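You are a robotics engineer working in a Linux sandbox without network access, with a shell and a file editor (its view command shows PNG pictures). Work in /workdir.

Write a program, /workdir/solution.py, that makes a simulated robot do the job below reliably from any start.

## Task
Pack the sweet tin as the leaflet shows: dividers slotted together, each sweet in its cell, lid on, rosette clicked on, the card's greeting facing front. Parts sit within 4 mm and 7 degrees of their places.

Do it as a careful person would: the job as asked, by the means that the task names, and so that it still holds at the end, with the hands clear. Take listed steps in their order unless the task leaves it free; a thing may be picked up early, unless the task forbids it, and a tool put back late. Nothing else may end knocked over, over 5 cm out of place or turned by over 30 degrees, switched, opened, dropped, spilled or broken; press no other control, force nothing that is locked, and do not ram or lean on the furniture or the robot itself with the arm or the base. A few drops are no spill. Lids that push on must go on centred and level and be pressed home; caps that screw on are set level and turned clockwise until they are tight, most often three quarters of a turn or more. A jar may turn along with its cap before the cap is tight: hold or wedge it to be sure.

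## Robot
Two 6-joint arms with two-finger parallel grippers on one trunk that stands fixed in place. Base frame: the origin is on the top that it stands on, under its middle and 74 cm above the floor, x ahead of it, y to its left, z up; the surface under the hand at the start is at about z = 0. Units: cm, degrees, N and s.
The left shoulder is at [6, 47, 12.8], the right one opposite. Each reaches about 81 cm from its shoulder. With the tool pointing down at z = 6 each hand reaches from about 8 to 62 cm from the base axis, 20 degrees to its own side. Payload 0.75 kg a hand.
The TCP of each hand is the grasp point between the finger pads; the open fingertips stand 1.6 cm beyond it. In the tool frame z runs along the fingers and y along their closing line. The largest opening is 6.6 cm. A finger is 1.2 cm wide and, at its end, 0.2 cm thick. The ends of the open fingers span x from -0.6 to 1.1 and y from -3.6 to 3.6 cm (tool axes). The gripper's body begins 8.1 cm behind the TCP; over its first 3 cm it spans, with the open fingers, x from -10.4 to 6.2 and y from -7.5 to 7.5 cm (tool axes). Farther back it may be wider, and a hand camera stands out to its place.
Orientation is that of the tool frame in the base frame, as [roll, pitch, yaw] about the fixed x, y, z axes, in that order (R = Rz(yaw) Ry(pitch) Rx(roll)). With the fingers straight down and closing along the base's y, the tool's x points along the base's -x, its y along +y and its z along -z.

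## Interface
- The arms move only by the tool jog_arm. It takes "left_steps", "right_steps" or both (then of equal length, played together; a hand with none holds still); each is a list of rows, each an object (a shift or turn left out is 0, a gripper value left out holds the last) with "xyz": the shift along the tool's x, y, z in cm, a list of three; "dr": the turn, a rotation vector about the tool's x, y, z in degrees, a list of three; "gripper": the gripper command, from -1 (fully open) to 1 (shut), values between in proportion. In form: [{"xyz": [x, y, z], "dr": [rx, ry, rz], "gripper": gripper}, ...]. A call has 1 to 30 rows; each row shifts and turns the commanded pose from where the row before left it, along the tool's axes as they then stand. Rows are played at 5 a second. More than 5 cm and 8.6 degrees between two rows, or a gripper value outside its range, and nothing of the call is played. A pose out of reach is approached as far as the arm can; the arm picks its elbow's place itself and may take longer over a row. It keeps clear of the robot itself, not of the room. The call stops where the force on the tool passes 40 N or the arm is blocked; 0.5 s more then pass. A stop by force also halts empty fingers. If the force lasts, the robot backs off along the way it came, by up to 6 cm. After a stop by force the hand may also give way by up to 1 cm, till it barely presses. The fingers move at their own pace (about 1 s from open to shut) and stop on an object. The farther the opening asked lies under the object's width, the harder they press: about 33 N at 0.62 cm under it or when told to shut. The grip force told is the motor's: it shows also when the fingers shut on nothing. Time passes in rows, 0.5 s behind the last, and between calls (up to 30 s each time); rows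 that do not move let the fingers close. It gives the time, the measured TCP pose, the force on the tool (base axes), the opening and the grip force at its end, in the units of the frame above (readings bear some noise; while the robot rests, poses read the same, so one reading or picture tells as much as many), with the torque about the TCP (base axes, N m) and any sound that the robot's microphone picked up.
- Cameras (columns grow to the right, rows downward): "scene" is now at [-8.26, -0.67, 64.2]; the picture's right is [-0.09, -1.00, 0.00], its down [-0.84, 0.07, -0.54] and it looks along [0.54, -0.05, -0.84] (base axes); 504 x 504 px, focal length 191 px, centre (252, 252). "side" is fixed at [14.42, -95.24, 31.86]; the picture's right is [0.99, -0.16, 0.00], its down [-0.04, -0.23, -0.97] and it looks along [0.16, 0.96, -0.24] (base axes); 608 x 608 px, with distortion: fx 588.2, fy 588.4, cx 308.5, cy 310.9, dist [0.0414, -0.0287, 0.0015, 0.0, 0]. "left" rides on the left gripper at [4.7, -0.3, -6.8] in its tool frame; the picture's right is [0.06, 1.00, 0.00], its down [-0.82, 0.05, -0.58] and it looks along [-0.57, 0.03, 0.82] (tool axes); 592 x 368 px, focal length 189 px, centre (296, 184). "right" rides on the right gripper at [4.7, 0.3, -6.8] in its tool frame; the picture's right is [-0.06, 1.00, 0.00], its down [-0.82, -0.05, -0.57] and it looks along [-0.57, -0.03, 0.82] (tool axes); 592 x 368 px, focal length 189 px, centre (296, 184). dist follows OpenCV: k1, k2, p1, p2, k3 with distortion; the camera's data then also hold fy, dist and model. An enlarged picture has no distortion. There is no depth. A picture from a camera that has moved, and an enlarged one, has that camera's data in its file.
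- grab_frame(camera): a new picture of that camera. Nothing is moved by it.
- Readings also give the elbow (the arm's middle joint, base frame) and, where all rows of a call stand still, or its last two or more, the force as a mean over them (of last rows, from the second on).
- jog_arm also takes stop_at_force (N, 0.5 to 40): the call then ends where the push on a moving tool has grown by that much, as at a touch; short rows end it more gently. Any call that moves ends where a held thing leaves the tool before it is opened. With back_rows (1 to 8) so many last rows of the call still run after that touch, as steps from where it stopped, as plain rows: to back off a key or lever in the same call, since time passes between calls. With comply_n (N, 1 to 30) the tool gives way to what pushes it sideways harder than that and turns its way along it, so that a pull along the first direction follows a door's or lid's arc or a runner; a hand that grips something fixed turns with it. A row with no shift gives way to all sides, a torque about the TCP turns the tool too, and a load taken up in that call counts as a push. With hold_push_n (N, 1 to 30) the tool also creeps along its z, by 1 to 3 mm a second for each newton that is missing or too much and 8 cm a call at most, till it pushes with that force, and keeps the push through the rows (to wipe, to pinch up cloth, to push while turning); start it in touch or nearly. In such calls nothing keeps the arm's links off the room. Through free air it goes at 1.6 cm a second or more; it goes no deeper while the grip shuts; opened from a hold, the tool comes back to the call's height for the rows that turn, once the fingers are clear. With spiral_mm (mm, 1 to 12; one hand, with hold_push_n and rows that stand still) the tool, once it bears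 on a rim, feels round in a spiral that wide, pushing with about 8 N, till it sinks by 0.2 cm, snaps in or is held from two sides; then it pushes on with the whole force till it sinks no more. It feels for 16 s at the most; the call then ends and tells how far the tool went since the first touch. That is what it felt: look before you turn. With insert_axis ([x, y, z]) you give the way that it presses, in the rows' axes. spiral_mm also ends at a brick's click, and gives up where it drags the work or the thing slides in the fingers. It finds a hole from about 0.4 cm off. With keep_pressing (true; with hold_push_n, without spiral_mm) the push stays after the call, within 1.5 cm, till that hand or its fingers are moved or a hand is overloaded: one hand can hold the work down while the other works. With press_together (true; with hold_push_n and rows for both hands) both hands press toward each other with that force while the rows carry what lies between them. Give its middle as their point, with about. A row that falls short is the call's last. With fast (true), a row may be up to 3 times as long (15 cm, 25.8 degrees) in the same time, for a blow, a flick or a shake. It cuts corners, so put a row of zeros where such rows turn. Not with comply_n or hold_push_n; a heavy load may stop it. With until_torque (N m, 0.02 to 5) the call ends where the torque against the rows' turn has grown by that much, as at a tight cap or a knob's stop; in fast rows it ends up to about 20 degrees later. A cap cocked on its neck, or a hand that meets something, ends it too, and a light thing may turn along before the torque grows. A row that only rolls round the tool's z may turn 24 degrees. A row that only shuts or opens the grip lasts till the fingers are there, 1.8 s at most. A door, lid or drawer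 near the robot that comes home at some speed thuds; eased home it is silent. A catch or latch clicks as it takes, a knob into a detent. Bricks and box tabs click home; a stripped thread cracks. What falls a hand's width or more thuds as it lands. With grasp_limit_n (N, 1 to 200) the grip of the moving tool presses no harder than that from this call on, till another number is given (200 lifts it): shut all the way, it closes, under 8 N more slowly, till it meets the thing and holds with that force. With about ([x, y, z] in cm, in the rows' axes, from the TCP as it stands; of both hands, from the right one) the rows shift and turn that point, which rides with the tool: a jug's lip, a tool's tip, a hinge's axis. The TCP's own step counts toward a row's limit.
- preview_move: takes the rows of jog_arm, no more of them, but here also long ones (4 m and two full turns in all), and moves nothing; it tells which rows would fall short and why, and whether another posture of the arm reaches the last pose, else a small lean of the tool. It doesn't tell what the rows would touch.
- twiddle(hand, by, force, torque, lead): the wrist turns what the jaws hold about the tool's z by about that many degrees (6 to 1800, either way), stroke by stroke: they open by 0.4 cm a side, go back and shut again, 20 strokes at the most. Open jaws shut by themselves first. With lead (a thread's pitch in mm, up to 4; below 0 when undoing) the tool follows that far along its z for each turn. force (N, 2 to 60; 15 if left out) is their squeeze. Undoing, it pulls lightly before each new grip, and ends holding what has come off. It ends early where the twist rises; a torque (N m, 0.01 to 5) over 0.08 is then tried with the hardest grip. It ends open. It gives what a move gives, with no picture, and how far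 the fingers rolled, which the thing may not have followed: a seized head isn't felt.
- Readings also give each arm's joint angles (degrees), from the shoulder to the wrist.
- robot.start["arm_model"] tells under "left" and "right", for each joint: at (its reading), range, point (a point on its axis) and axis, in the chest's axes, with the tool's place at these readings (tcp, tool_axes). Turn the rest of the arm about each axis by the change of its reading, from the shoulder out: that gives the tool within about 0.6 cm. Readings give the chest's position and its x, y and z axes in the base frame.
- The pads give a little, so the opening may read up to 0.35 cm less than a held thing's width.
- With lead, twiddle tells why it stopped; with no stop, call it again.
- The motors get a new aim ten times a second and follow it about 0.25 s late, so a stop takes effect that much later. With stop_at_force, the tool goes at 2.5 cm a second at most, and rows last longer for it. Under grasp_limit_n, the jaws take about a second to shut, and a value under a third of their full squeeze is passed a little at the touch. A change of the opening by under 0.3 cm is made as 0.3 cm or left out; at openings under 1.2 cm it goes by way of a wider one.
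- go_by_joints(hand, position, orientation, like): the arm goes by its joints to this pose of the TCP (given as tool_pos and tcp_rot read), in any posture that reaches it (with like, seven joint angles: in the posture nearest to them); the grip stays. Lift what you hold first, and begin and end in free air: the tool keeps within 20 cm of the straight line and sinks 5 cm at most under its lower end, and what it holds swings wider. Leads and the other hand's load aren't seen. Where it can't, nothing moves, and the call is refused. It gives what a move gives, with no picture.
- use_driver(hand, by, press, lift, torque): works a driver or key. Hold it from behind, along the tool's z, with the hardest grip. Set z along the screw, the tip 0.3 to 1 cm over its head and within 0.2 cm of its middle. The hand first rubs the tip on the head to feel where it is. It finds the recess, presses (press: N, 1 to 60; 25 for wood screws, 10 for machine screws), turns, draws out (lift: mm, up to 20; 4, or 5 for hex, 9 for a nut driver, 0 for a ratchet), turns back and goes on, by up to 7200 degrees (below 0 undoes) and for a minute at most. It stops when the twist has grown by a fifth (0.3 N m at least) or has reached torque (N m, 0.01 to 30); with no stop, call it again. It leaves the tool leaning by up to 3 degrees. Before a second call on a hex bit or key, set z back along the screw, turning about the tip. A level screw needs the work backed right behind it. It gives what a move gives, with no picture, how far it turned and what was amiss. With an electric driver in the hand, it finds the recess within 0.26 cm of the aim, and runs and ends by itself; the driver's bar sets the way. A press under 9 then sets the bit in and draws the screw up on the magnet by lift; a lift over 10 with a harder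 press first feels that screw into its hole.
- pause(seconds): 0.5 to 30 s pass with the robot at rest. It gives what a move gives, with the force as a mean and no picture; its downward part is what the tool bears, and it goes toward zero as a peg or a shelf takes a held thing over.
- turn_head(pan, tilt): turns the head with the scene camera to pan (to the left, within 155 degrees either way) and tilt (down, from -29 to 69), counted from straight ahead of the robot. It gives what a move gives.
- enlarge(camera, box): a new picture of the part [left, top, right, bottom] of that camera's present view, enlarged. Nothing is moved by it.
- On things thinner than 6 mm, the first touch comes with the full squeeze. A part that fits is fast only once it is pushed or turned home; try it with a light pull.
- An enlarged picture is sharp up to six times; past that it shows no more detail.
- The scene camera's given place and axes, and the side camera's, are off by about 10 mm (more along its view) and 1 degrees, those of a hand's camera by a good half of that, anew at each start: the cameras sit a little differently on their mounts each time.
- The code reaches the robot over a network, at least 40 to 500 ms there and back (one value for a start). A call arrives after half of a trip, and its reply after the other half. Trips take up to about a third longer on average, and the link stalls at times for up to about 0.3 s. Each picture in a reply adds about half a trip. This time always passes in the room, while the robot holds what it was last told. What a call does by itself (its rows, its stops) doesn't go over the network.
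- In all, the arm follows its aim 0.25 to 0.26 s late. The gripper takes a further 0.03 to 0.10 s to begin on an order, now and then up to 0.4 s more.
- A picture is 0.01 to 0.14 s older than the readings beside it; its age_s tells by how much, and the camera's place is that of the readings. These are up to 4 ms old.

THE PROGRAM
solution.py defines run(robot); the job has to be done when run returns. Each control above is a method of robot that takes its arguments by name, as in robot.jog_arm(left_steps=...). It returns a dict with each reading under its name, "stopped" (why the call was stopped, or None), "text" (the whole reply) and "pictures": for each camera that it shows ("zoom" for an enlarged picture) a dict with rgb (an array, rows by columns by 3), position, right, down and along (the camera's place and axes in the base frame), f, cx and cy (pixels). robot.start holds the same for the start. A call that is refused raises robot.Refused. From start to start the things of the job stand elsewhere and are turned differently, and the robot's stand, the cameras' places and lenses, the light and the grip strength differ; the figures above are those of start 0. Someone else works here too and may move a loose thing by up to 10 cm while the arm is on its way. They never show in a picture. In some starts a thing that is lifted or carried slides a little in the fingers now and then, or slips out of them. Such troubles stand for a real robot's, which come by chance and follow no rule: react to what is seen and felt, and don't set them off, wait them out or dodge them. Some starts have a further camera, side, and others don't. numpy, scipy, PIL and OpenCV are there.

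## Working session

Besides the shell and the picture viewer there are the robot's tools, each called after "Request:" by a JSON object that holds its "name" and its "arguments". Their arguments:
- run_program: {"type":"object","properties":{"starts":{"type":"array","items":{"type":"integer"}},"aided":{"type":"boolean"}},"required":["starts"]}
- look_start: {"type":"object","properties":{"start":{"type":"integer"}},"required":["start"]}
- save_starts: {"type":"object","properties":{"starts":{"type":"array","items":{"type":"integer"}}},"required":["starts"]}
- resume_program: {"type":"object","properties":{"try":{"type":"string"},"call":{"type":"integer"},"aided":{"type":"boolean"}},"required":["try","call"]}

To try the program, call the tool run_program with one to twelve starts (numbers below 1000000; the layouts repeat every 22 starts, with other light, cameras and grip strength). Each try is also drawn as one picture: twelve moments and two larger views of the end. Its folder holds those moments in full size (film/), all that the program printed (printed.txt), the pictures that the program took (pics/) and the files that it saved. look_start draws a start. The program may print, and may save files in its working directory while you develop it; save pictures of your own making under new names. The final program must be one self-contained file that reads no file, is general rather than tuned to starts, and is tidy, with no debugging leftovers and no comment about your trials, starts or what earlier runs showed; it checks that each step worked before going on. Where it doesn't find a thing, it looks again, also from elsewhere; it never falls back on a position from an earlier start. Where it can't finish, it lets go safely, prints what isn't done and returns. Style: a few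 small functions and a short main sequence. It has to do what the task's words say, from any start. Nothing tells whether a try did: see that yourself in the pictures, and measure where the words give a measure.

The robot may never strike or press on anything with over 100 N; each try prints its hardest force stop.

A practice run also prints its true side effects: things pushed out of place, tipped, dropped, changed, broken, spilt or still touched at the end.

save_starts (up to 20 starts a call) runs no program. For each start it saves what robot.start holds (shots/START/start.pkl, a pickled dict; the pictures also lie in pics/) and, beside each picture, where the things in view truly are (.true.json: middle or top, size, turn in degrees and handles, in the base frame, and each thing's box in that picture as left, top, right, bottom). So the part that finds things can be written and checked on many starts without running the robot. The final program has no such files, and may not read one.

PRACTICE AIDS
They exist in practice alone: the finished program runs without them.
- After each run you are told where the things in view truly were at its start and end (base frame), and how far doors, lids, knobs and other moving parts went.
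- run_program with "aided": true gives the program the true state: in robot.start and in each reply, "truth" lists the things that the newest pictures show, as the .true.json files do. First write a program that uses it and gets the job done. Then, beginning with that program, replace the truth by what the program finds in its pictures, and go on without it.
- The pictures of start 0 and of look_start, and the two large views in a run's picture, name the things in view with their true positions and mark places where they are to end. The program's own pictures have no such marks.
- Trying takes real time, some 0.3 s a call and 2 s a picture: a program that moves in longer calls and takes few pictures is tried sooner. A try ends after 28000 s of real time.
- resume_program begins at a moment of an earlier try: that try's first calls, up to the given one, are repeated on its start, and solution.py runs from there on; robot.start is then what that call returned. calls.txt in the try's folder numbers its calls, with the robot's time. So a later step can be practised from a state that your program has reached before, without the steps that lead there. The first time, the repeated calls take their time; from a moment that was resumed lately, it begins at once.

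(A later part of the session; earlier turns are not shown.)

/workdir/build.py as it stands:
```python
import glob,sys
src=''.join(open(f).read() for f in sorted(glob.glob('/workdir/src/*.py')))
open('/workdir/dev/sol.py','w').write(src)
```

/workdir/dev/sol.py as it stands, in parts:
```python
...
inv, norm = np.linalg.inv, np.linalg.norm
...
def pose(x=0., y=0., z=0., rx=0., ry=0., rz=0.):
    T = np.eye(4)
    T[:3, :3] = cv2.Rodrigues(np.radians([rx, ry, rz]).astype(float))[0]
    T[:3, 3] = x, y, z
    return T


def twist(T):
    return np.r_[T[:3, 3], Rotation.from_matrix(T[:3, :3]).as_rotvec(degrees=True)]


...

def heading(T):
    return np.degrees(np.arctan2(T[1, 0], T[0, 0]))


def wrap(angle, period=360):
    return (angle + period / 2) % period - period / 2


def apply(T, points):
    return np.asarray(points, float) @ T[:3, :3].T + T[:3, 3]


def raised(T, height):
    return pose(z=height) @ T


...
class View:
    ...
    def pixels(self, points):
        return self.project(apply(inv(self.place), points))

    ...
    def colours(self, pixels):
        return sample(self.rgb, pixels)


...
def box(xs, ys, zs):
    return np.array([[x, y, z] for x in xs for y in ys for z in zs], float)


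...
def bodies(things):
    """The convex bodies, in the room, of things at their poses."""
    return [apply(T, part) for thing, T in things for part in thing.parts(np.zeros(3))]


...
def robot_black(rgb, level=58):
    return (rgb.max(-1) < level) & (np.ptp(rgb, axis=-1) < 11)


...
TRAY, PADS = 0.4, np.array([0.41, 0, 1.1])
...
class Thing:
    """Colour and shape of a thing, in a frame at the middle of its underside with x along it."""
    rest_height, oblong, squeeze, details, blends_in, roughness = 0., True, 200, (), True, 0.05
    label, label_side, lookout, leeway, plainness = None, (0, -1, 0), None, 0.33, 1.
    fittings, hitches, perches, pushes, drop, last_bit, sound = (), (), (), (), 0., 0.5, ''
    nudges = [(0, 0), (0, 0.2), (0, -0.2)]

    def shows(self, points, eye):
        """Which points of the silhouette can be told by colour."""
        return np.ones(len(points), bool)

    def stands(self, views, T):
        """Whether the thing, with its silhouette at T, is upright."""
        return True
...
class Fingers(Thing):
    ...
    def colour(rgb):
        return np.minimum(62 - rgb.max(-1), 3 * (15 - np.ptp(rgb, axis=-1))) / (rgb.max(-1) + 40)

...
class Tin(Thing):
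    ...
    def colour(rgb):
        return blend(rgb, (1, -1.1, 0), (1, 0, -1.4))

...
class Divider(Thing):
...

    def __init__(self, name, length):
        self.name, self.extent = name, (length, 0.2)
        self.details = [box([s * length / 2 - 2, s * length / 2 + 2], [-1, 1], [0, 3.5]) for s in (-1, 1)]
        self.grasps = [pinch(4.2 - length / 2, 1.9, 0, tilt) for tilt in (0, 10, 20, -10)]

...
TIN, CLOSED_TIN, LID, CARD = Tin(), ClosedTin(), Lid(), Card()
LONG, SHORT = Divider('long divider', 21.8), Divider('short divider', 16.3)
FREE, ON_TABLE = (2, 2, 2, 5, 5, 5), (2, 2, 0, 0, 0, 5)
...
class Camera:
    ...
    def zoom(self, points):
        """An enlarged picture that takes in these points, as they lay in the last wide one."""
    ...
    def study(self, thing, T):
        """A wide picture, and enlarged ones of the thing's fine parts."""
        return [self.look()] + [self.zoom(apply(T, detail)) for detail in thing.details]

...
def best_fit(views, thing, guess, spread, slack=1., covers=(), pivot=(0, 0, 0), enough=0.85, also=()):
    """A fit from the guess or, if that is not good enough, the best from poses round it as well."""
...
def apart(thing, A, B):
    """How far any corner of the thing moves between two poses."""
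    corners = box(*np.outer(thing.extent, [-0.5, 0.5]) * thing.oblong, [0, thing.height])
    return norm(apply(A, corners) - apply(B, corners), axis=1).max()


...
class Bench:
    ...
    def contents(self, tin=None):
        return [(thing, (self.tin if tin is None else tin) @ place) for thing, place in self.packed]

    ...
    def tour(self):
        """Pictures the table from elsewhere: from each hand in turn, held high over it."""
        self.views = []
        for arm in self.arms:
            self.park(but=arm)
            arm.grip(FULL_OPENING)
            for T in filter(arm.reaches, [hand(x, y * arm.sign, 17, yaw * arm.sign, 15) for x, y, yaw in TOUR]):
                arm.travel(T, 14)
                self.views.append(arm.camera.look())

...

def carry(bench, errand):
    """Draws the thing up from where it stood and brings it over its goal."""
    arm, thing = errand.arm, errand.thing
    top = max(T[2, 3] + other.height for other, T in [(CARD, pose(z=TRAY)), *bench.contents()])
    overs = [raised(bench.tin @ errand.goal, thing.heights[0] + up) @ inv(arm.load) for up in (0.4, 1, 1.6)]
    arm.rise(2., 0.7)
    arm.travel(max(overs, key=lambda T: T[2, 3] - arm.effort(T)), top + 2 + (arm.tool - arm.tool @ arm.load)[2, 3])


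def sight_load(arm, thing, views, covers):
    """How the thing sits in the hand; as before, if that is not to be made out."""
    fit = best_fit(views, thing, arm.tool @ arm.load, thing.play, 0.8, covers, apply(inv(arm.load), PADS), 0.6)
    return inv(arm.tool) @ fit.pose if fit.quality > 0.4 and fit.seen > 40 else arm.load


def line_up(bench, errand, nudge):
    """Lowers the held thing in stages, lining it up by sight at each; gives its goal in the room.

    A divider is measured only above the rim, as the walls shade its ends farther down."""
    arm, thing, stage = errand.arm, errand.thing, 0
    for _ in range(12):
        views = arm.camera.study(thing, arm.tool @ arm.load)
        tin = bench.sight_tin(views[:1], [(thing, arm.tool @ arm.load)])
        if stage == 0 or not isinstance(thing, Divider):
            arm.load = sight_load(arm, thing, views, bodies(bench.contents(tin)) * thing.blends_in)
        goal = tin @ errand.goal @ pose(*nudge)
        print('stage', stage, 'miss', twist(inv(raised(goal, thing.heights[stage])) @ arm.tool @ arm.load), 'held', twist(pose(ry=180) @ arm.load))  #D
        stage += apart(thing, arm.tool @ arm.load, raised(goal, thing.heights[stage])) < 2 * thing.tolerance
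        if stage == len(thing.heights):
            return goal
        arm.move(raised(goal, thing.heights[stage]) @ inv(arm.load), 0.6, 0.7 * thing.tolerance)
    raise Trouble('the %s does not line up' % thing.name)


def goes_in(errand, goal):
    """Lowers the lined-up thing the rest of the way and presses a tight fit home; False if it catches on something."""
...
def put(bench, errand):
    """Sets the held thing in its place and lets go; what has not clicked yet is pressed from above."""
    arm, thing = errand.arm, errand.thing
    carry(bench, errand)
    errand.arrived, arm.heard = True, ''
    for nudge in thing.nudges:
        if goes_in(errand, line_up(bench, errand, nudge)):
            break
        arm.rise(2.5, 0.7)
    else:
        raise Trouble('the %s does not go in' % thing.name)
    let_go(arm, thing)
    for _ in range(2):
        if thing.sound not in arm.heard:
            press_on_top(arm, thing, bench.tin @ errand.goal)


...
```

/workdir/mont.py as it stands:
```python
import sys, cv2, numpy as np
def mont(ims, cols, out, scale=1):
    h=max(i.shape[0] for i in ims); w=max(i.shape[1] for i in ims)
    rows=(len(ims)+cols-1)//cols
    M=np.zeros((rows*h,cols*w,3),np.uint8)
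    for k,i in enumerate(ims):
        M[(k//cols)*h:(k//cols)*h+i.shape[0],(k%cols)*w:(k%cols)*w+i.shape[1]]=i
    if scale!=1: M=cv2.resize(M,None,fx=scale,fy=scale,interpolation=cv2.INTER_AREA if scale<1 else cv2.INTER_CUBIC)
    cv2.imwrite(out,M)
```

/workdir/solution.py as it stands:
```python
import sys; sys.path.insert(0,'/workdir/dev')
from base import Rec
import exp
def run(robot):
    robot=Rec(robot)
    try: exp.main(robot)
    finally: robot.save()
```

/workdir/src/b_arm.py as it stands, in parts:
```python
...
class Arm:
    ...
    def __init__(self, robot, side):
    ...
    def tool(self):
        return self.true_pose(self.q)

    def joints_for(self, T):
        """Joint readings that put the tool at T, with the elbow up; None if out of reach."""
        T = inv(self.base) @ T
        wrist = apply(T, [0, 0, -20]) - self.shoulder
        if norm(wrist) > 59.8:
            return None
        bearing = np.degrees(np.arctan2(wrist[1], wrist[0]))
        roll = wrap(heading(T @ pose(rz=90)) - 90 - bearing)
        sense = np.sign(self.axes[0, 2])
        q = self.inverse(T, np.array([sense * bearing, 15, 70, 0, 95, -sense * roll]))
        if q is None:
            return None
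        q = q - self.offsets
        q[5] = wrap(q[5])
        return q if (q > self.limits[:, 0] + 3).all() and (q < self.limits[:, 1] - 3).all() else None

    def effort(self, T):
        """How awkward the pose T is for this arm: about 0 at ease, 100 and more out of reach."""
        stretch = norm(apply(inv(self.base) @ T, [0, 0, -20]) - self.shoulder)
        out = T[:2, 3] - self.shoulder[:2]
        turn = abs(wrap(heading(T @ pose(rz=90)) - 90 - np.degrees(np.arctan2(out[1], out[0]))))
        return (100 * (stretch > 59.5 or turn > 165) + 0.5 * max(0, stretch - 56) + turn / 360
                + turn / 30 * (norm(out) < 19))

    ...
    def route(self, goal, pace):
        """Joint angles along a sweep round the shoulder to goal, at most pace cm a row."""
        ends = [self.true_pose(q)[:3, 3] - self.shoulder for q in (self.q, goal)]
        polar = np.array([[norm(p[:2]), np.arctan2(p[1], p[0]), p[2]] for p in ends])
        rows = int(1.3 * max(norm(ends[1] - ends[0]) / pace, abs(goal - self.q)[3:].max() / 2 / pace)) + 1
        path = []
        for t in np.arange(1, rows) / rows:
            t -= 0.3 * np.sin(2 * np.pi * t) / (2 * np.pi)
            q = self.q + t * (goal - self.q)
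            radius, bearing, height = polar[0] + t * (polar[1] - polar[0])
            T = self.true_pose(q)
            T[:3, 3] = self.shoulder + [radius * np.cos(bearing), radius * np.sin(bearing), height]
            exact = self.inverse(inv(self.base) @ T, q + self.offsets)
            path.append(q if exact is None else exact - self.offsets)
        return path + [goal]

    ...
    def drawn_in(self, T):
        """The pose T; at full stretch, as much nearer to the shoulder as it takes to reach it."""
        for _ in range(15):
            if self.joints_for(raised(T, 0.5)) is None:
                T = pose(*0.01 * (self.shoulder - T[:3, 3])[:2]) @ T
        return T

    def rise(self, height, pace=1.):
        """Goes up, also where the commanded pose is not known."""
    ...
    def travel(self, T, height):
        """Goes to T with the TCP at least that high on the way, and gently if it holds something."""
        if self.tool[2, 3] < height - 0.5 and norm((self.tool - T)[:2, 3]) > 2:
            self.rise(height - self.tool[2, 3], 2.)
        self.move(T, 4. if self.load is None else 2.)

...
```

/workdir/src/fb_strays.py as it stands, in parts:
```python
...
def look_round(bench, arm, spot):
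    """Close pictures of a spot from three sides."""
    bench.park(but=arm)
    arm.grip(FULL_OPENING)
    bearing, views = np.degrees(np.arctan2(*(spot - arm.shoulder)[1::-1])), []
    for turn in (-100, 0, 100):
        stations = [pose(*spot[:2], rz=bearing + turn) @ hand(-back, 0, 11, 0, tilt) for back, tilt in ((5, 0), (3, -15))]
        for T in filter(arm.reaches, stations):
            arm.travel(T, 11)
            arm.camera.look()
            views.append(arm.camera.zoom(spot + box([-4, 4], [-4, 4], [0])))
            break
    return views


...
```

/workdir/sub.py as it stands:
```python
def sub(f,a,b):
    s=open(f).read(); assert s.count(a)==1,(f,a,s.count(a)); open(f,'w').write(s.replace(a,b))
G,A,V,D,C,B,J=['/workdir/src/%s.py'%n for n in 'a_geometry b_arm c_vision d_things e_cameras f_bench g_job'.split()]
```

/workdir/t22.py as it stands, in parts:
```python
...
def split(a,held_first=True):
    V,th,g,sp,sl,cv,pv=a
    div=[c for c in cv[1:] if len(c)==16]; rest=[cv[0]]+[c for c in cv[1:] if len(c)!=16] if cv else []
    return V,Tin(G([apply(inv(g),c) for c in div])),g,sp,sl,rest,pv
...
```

```bash
cd /workdir; cp -r src src_049; cat > e2.py <<'E'
from sub import *
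S='/workdir/src/fb_strays.py'
sub(G,'''def heading(T):
    return np.degrees(np.arctan2(T[1, 0], T[0, 0]))
''','''def bearing(way):
    return np.degrees(np.arctan2(way[1], way[0]))


def heading(T):
    return bearing(T[:, 0])
''')
sub(A,'''        bearing = np.degrees(np.arctan2(wrist[1], wrist[0]))
        roll = wrap(heading(T @ pose(rz=90)) - 90 - bearing)
''','''        roll = wrap(heading(T @ pose(rz=90)) - 90 - bearing(wrist))
''')
sub(A,"np.array([sense * bearing, 15,","np.array([sense * bearing(wrist), 15,")
sub(A,"- 90 - np.degrees(np.arctan2(out[1], out[0]))))","- 90 - bearing(out)))")
sub(A,'''            radius, bearing, height = polar[0]''','''            radius, angle, height = polar[0]''')
sub(A,"[radius * np.cos(bearing), radius * np.sin(bearing), height]","[radius * np.cos(angle), radius * np.sin(angle), height]")
sub(S,'''    bearing, views = np.degrees(np.arctan2(*(spot - arm.shoulder)[1::-1])), []
    for turn in (-100, 0, 100):
        stations = [pose(*spot[:2], rz=bearing + turn)''','''    views = []
    for yaw in bearing(spot - arm.shoulder) + np.array([-100, 0, 100]):
        stations = [pose(*spot[:2], rz=yaw)''')
sub(D,'''    """Colour and shape of a thing, in a frame at the middle of its underside with x along it."""
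''','''    """Colour and shape of a thing, in a frame at the middle of its underside with x along it.

    nudges are the aims off its goal, toward the arm's shoulder and to the side, for one go after another."""
''')
sub(D,"nudges = [(0, 0), (0, 0.2), (0, -0.2)]","nudges = [(0, 0), (0.17, 0), (0, 0.2), (0, -0.2), (-0.17, 0)]")
sub(D,'''    def __init__(self, name, length):
        self.name, self.extent = name, (length, 0.2)
''','''    def __init__(self, name, length, lead):
        """It is aimed lead cm toward the shoulder: a hand that meets a notch's mouth gives way outward."""
        self.name, self.extent, self.nudges = name, (length, 0.2), np.add(Thing.nudges, (lead, 0))
        self.far_end = box([length / 2], np.linspace(-0.2, 0.2, 5), [self.height - 0.1])
''')
sub(D,"Divider('long divider', 21.8), Divider('short divider', 16.3)","Divider('long divider', 21.8, 0), Divider('short divider', 16.3, 0.1)")
sub(B,'''def carry(bench, errand):
    """Draws the thing up from where it stood and brings it over its goal."""
    arm, thing = errand.arm, errand.thing
    top = max(T[2, 3] + other.height for other, T in [(CARD, pose(z=TRAY)), *bench.contents()])
    overs = [raised(bench.tin @ errand.goal, thing.heights[0] + up) @ inv(arm.load) for up in (0.4, 1, 1.6)]
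    arm.rise(2., 0.7)
    arm.travel(max(overs, key=lambda T: T[2, 3] - arm.effort(T)), top + 2 + (arm.tool - arm.tool @ arm.load)[2, 3])


def sight_load(arm, thing, views, covers):
    """How the thing sits in the hand; as before, if that is not to be made out."""
    fit = best_fit(views, thing, arm.tool @ arm.load, thing.play, 0.8, covers, apply(inv(arm.load), PADS), 0.6)
    return inv(arm.tool) @ fit.pose if fit.quality > 0.4 and fit.seen > 40 else arm.load
''','''def fit_load(arm, thing, load, views, covers=()):
    return best_fit(views, thing, arm.tool @ load, thing.play, 0.8, covers, apply(inv(load), PADS), 0.6)


def sight_swing(arm, divider, least, most):
    """Notes how far, within those degrees, the far end of a held divider has swung down about the pads."""
    loads = [pose(*PADS, ry=turn) @ pose(*-PADS) @ arm.load for turn in np.arange(least, most, 0.5)]
    ends = np.array([apply(arm.tool @ load, divider.far_end) for load in loads])
    views = arm.camera.study(divider, arm.tool @ arm.load)
    view = arm.camera.zoom(np.vstack(ends))
    rgb = view.colours(view.pixels(ends))
    swung = loads[np.argmin(np.cumsum(np.where((divider.colour(rgb) > 0).any(1), 1, -1 * ~robot_black(rgb[:, 2]))))]
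    print('swing', twist(inv(arm.load) @ swung)[4].round(1))  #D
    if apart(divider, arm.load, swung) > 0.4:
        before = fit_load(arm, divider, arm.load, views)
        after = fit_load(arm, divider, swung, arm.camera.study(divider, arm.tool @ swung))
        print('swing fits', before.shares, after.shares)  #D
        if after.shares[0] > before.shares[0] + 0.1:
            arm.load = inv(arm.tool) @ after.pose


def carry(bench, errand):
    """Draws the thing up from where it stood and brings it over its goal; a divider high enough to swing."""
    arm, thing, goal = errand.arm, errand.thing, bench.tin @ errand.goal
    top = max(T[2, 3] + other.height for other, T in [(CARD, pose(z=TRAY)), *bench.contents()])
    arm.rise(2., 0.7)
    if isinstance(thing, Divider):
        high = raised(goal, thing.extent[0] / 2) @ inv(arm.load)
        arm.travel(arm.drawn_in(high), high[2, 3])
        sight_swing(arm, thing, -1, 40)
    overs = [raised(goal, thing.heights[0] + up) @ inv(arm.load) for up in (0.4, 1, 1.6)]
    arm.travel(max(overs, key=lambda T: T[2, 3] - arm.effort(T)), top + 2 + (arm.tool - arm.tool @ arm.load)[2, 3])
''')
sub(B,'''            arm.load = sight_load(arm, thing, views, bodies(bench.contents(tin)) * thing.blends_in)
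        goal = tin @ errand.goal @ pose(*nudge)
''','''            fit = fit_load(arm, thing, arm.load, views, bodies(bench.contents(tin)) * thing.blends_in)
            arm.load = inv(arm.tool) @ fit.pose if fit.quality > 0.4 and fit.seen > 40 else arm.load
        goal = pose(*nudge) @ tin @ errand.goal
''')
sub(B,'''    for nudge in thing.nudges:
        if goes_in(errand, line_up(bench, errand, nudge)):
            break
        arm.rise(2.5, 0.7)
''','''    inward = pose(rz=bearing(arm.shoulder - arm.tool[:3, 3]))[:2, :2]
    for nudge in thing.nudges:
        if goes_in(errand, line_up(bench, errand, inward @ nudge)):
            break
        arm.rise(2.5, 0.7)
        if isinstance(thing, Divider):
            sight_swing(arm, thing, -22, 6)
''')
E
python e2.py; python build.py; cd dev; python -c "import sol"; grep -n "sight_load" ../src/*.py *.py; cat ../solution.py | head -3
```

```text
import sys; sys.path.insert(0,'/workdir/dev')
from base import Rec
import exp
```

```bash
cd /workdir; cat > e3.py <<'E'
import re,glob,numpy as np
from ds2 import vec
E
python - <<'E'
import re,glob,numpy as np
def vec(l,k=0): return np.array(re.findall(r'\[([^\]]*)\]',l)[k].replace(',',' ').split(),float)
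seen=set()
for f in sorted(glob.glob('/workdir/runs/04[4-9]*/printed.txt')):
    n=int(f.split('start')[1].split('/')[0])%22
    for l in open(f):
        if l.startswith('plan') and 'divider' in l and (n,l.split()[1]) not in seen:
            seen.add((n,l.split()[1])); T=vec(l,0); P=vec(l,1); L=10.9 if 'long' in l else 8.15
            print(n,l.split()[1],l.split()[3],T[[0,1,5]].round(0),'far',(T[:2]+L*np.array([np.cos(np.radians(T[5])),np.sin(np.radians(T[5]))])).round(0),P[5].round(0))
E
ls runs/049_start124/film | head -20
```

```text
12 long left [ 47.  31. -91.] far [47. 20.] -89.0
12 short right [ 24. -22.  90.] far [ 24. -14.] 1.0
16 long left [ 48.  31. -90.] far [48. 20.] -89.0
16 short right [ 25. -23.  90.] far [ 25. -14.] 1.0
17 long left [ 43.  27. -90.] far [43. 16.] -91.0
17 short right [ 21. -26.  90.] far [ 21. -18.] -1.0
18 long left [38. 45.  1.] far [49. 45.] -89.0
18 short right [ 26. -22.  91.] far [ 26. -14.] 1.0
19 long left [ 49.  25. -90.] far [49. 14.] -91.0
19 short right [ 27. -28.  90.] far [ 27. -20.] -1.0
20 long left [ 43.  26. -90.] far [43. 15.] -90.0
20 short right [ 21. -28.  90.] far [ 21. -20.] -0.0
21 long left [ 48.  32. -90.] far [48. 21.] -89.0
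21 short right [ 26. -22.  90.] far [ 26. -14.] 1.0
0 long left [ 43.  26. -90.] far [42. 15.] -90.0
0 short right [ 20. -27.  89.] far [ 20. -19.] 1.0
1 long left [ 42.  27. -89.] far [43. 16.] -90.0
1 short right [ 21. -27.  91.] far [ 21. -19.] -1.0
2 long left [ 49.  26. -89.] far [49. 15.] -90.0
2 short right [ 27. -28.  91.] far [ 27. -20.] 0.0
3 long left [ 48.  30. -90.] far [48. 19.] 1.0
4 long left [ 46.  31. -90.] far [46. 20.] -89.0
4 short right [ 24. -23.  90.] far [ 24. -14.] 0.0
3 short right [ 25. -23.  90.] far [ 25. -15.] 90.0
5 long left [ 47.  26. -89.] far [47. 16.] -90.0
5 short right [ 25. -27.  91.] far [ 25. -19.] -1.0
6 long left [ 47.  30. -90.] far [47. 19.] -89.0
6 short right [ 24. -23.  90.] far [ 24. -15.] 1.0
7 long left [ 44.  24. -90.] far [44. 13.] -91.0
7 short right [ 21. -30.  90.] far [ 21. -22.] -1.0
8 long left [ 47.  32. -89.] far [48. 21.] -89.0
8 short right [ 26. -22.  91.] far [ 26. -14.] 0.0
9 long left [ 42.  24. -90.] far [42. 13.] -91.0
9 short right [ 20. -29.  90.] far [ 20. -21.] -1.0
10 long left [ 43.  25. -91.] far [42. 14.] -90.0
10 short right [ 19. -28.  89.] far [ 19. -20.] -0.0
11 long left [ 49.  24. -91.] far [49. 13.] -91.0
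11 short right [ 25. -29.  89.] far [ 25. -21.] -0.0
13 long left [ 47.  36. -89.] far [47. 25.] -89.0
13 short right [ 25. -18.  91.] far [ 25. -10.] 1.0
14 long left [ 47.  33. -89.] far [47. 23.] -89.0
15 long left [ 48.  26. -90.] far [48. 15.] -91.0
15 short right [ 25. -28.  90.] far [ 25. -19.] -0.0
00_0s.png
01_66s.png
02_159s.png
03_278s.png
04_491s.png
05_592s.png
06_667s.png
07_819s.png
08_902s.png
09_994s.png
10_1063s.png
11_1157s.png
```

View /workdir/start0/pics/000_side.png

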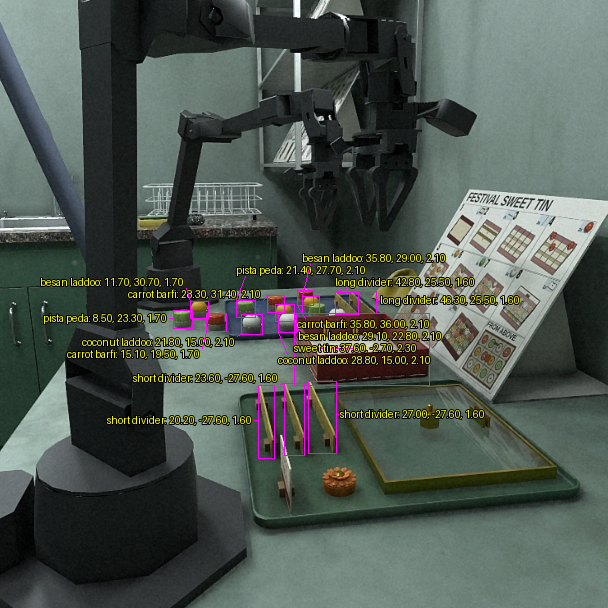

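```bash
cd /workdir; ls shots/18/pics shots/13/pics; grep -h "^plan long" runs/044_start106/printed.txt; ls -d runs/*start106 runs/*start128 runs/*start84 runs/*start40 runs/*start62 runs/*start18; python - <<'E'
import cv2,glob
from mont import mont
F=glob.glob('shots/18/pics/*side.png')+glob.glob('shots/18/pics/*scene.png')+sorted(glob.glob('runs/049_start128/film/0[12]*'))
print(F); mont([cv2.resize(cv2.imread(f),None,fx=600/cv2.imread(f).shape[0],fy=600/cv2.imread(f).shape[0]) for f in F[:2]],2,'v/a.png')
E
```

```text
shots/13/pics:
000_left.json
000_left.png
000_left.true.json
000_right.json
000_right.png
000_right.true.json
000_scene.json
000_scene.png
000_scene.true.json
000_side.json
000_side.png
000_side.true.json

shots/18/pics:
000_left.json
000_left.png
000_left.true.json
000_right.json
000_right.png
000_right.true.json
000_scene.json
000_scene.png
000_scene.true.json
000_side.json
000_side.png
000_side.true.json
plan long divider left 3.88 [38.14 44.6   0.4  -0.    0.    1.03] [ 22.48   0.43   0.6    0.     0.   -89.33] [ 0. -0.  0.]
plan long divider left 3.88 [38.26 41.13  0.35 -0.    0.    1.06] [ 16.96   0.32   0.6    0.     0.   -89.52] [ 0. -0.  0.]
runs/007_start18
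runs/034_start18
runs/035_start40
runs/036_start40
runs/037_start62
runs/040_start84
runs/044_start106
runs/045_start84
runs/046_start106
runs/046_start84
runs/049_start128
['shots/18/pics/000_side.png', 'shots/18/pics/000_scene.png', 'runs/049_start128/film/01_88s.png', 'runs/049_start128/film/02_220s.png']
```

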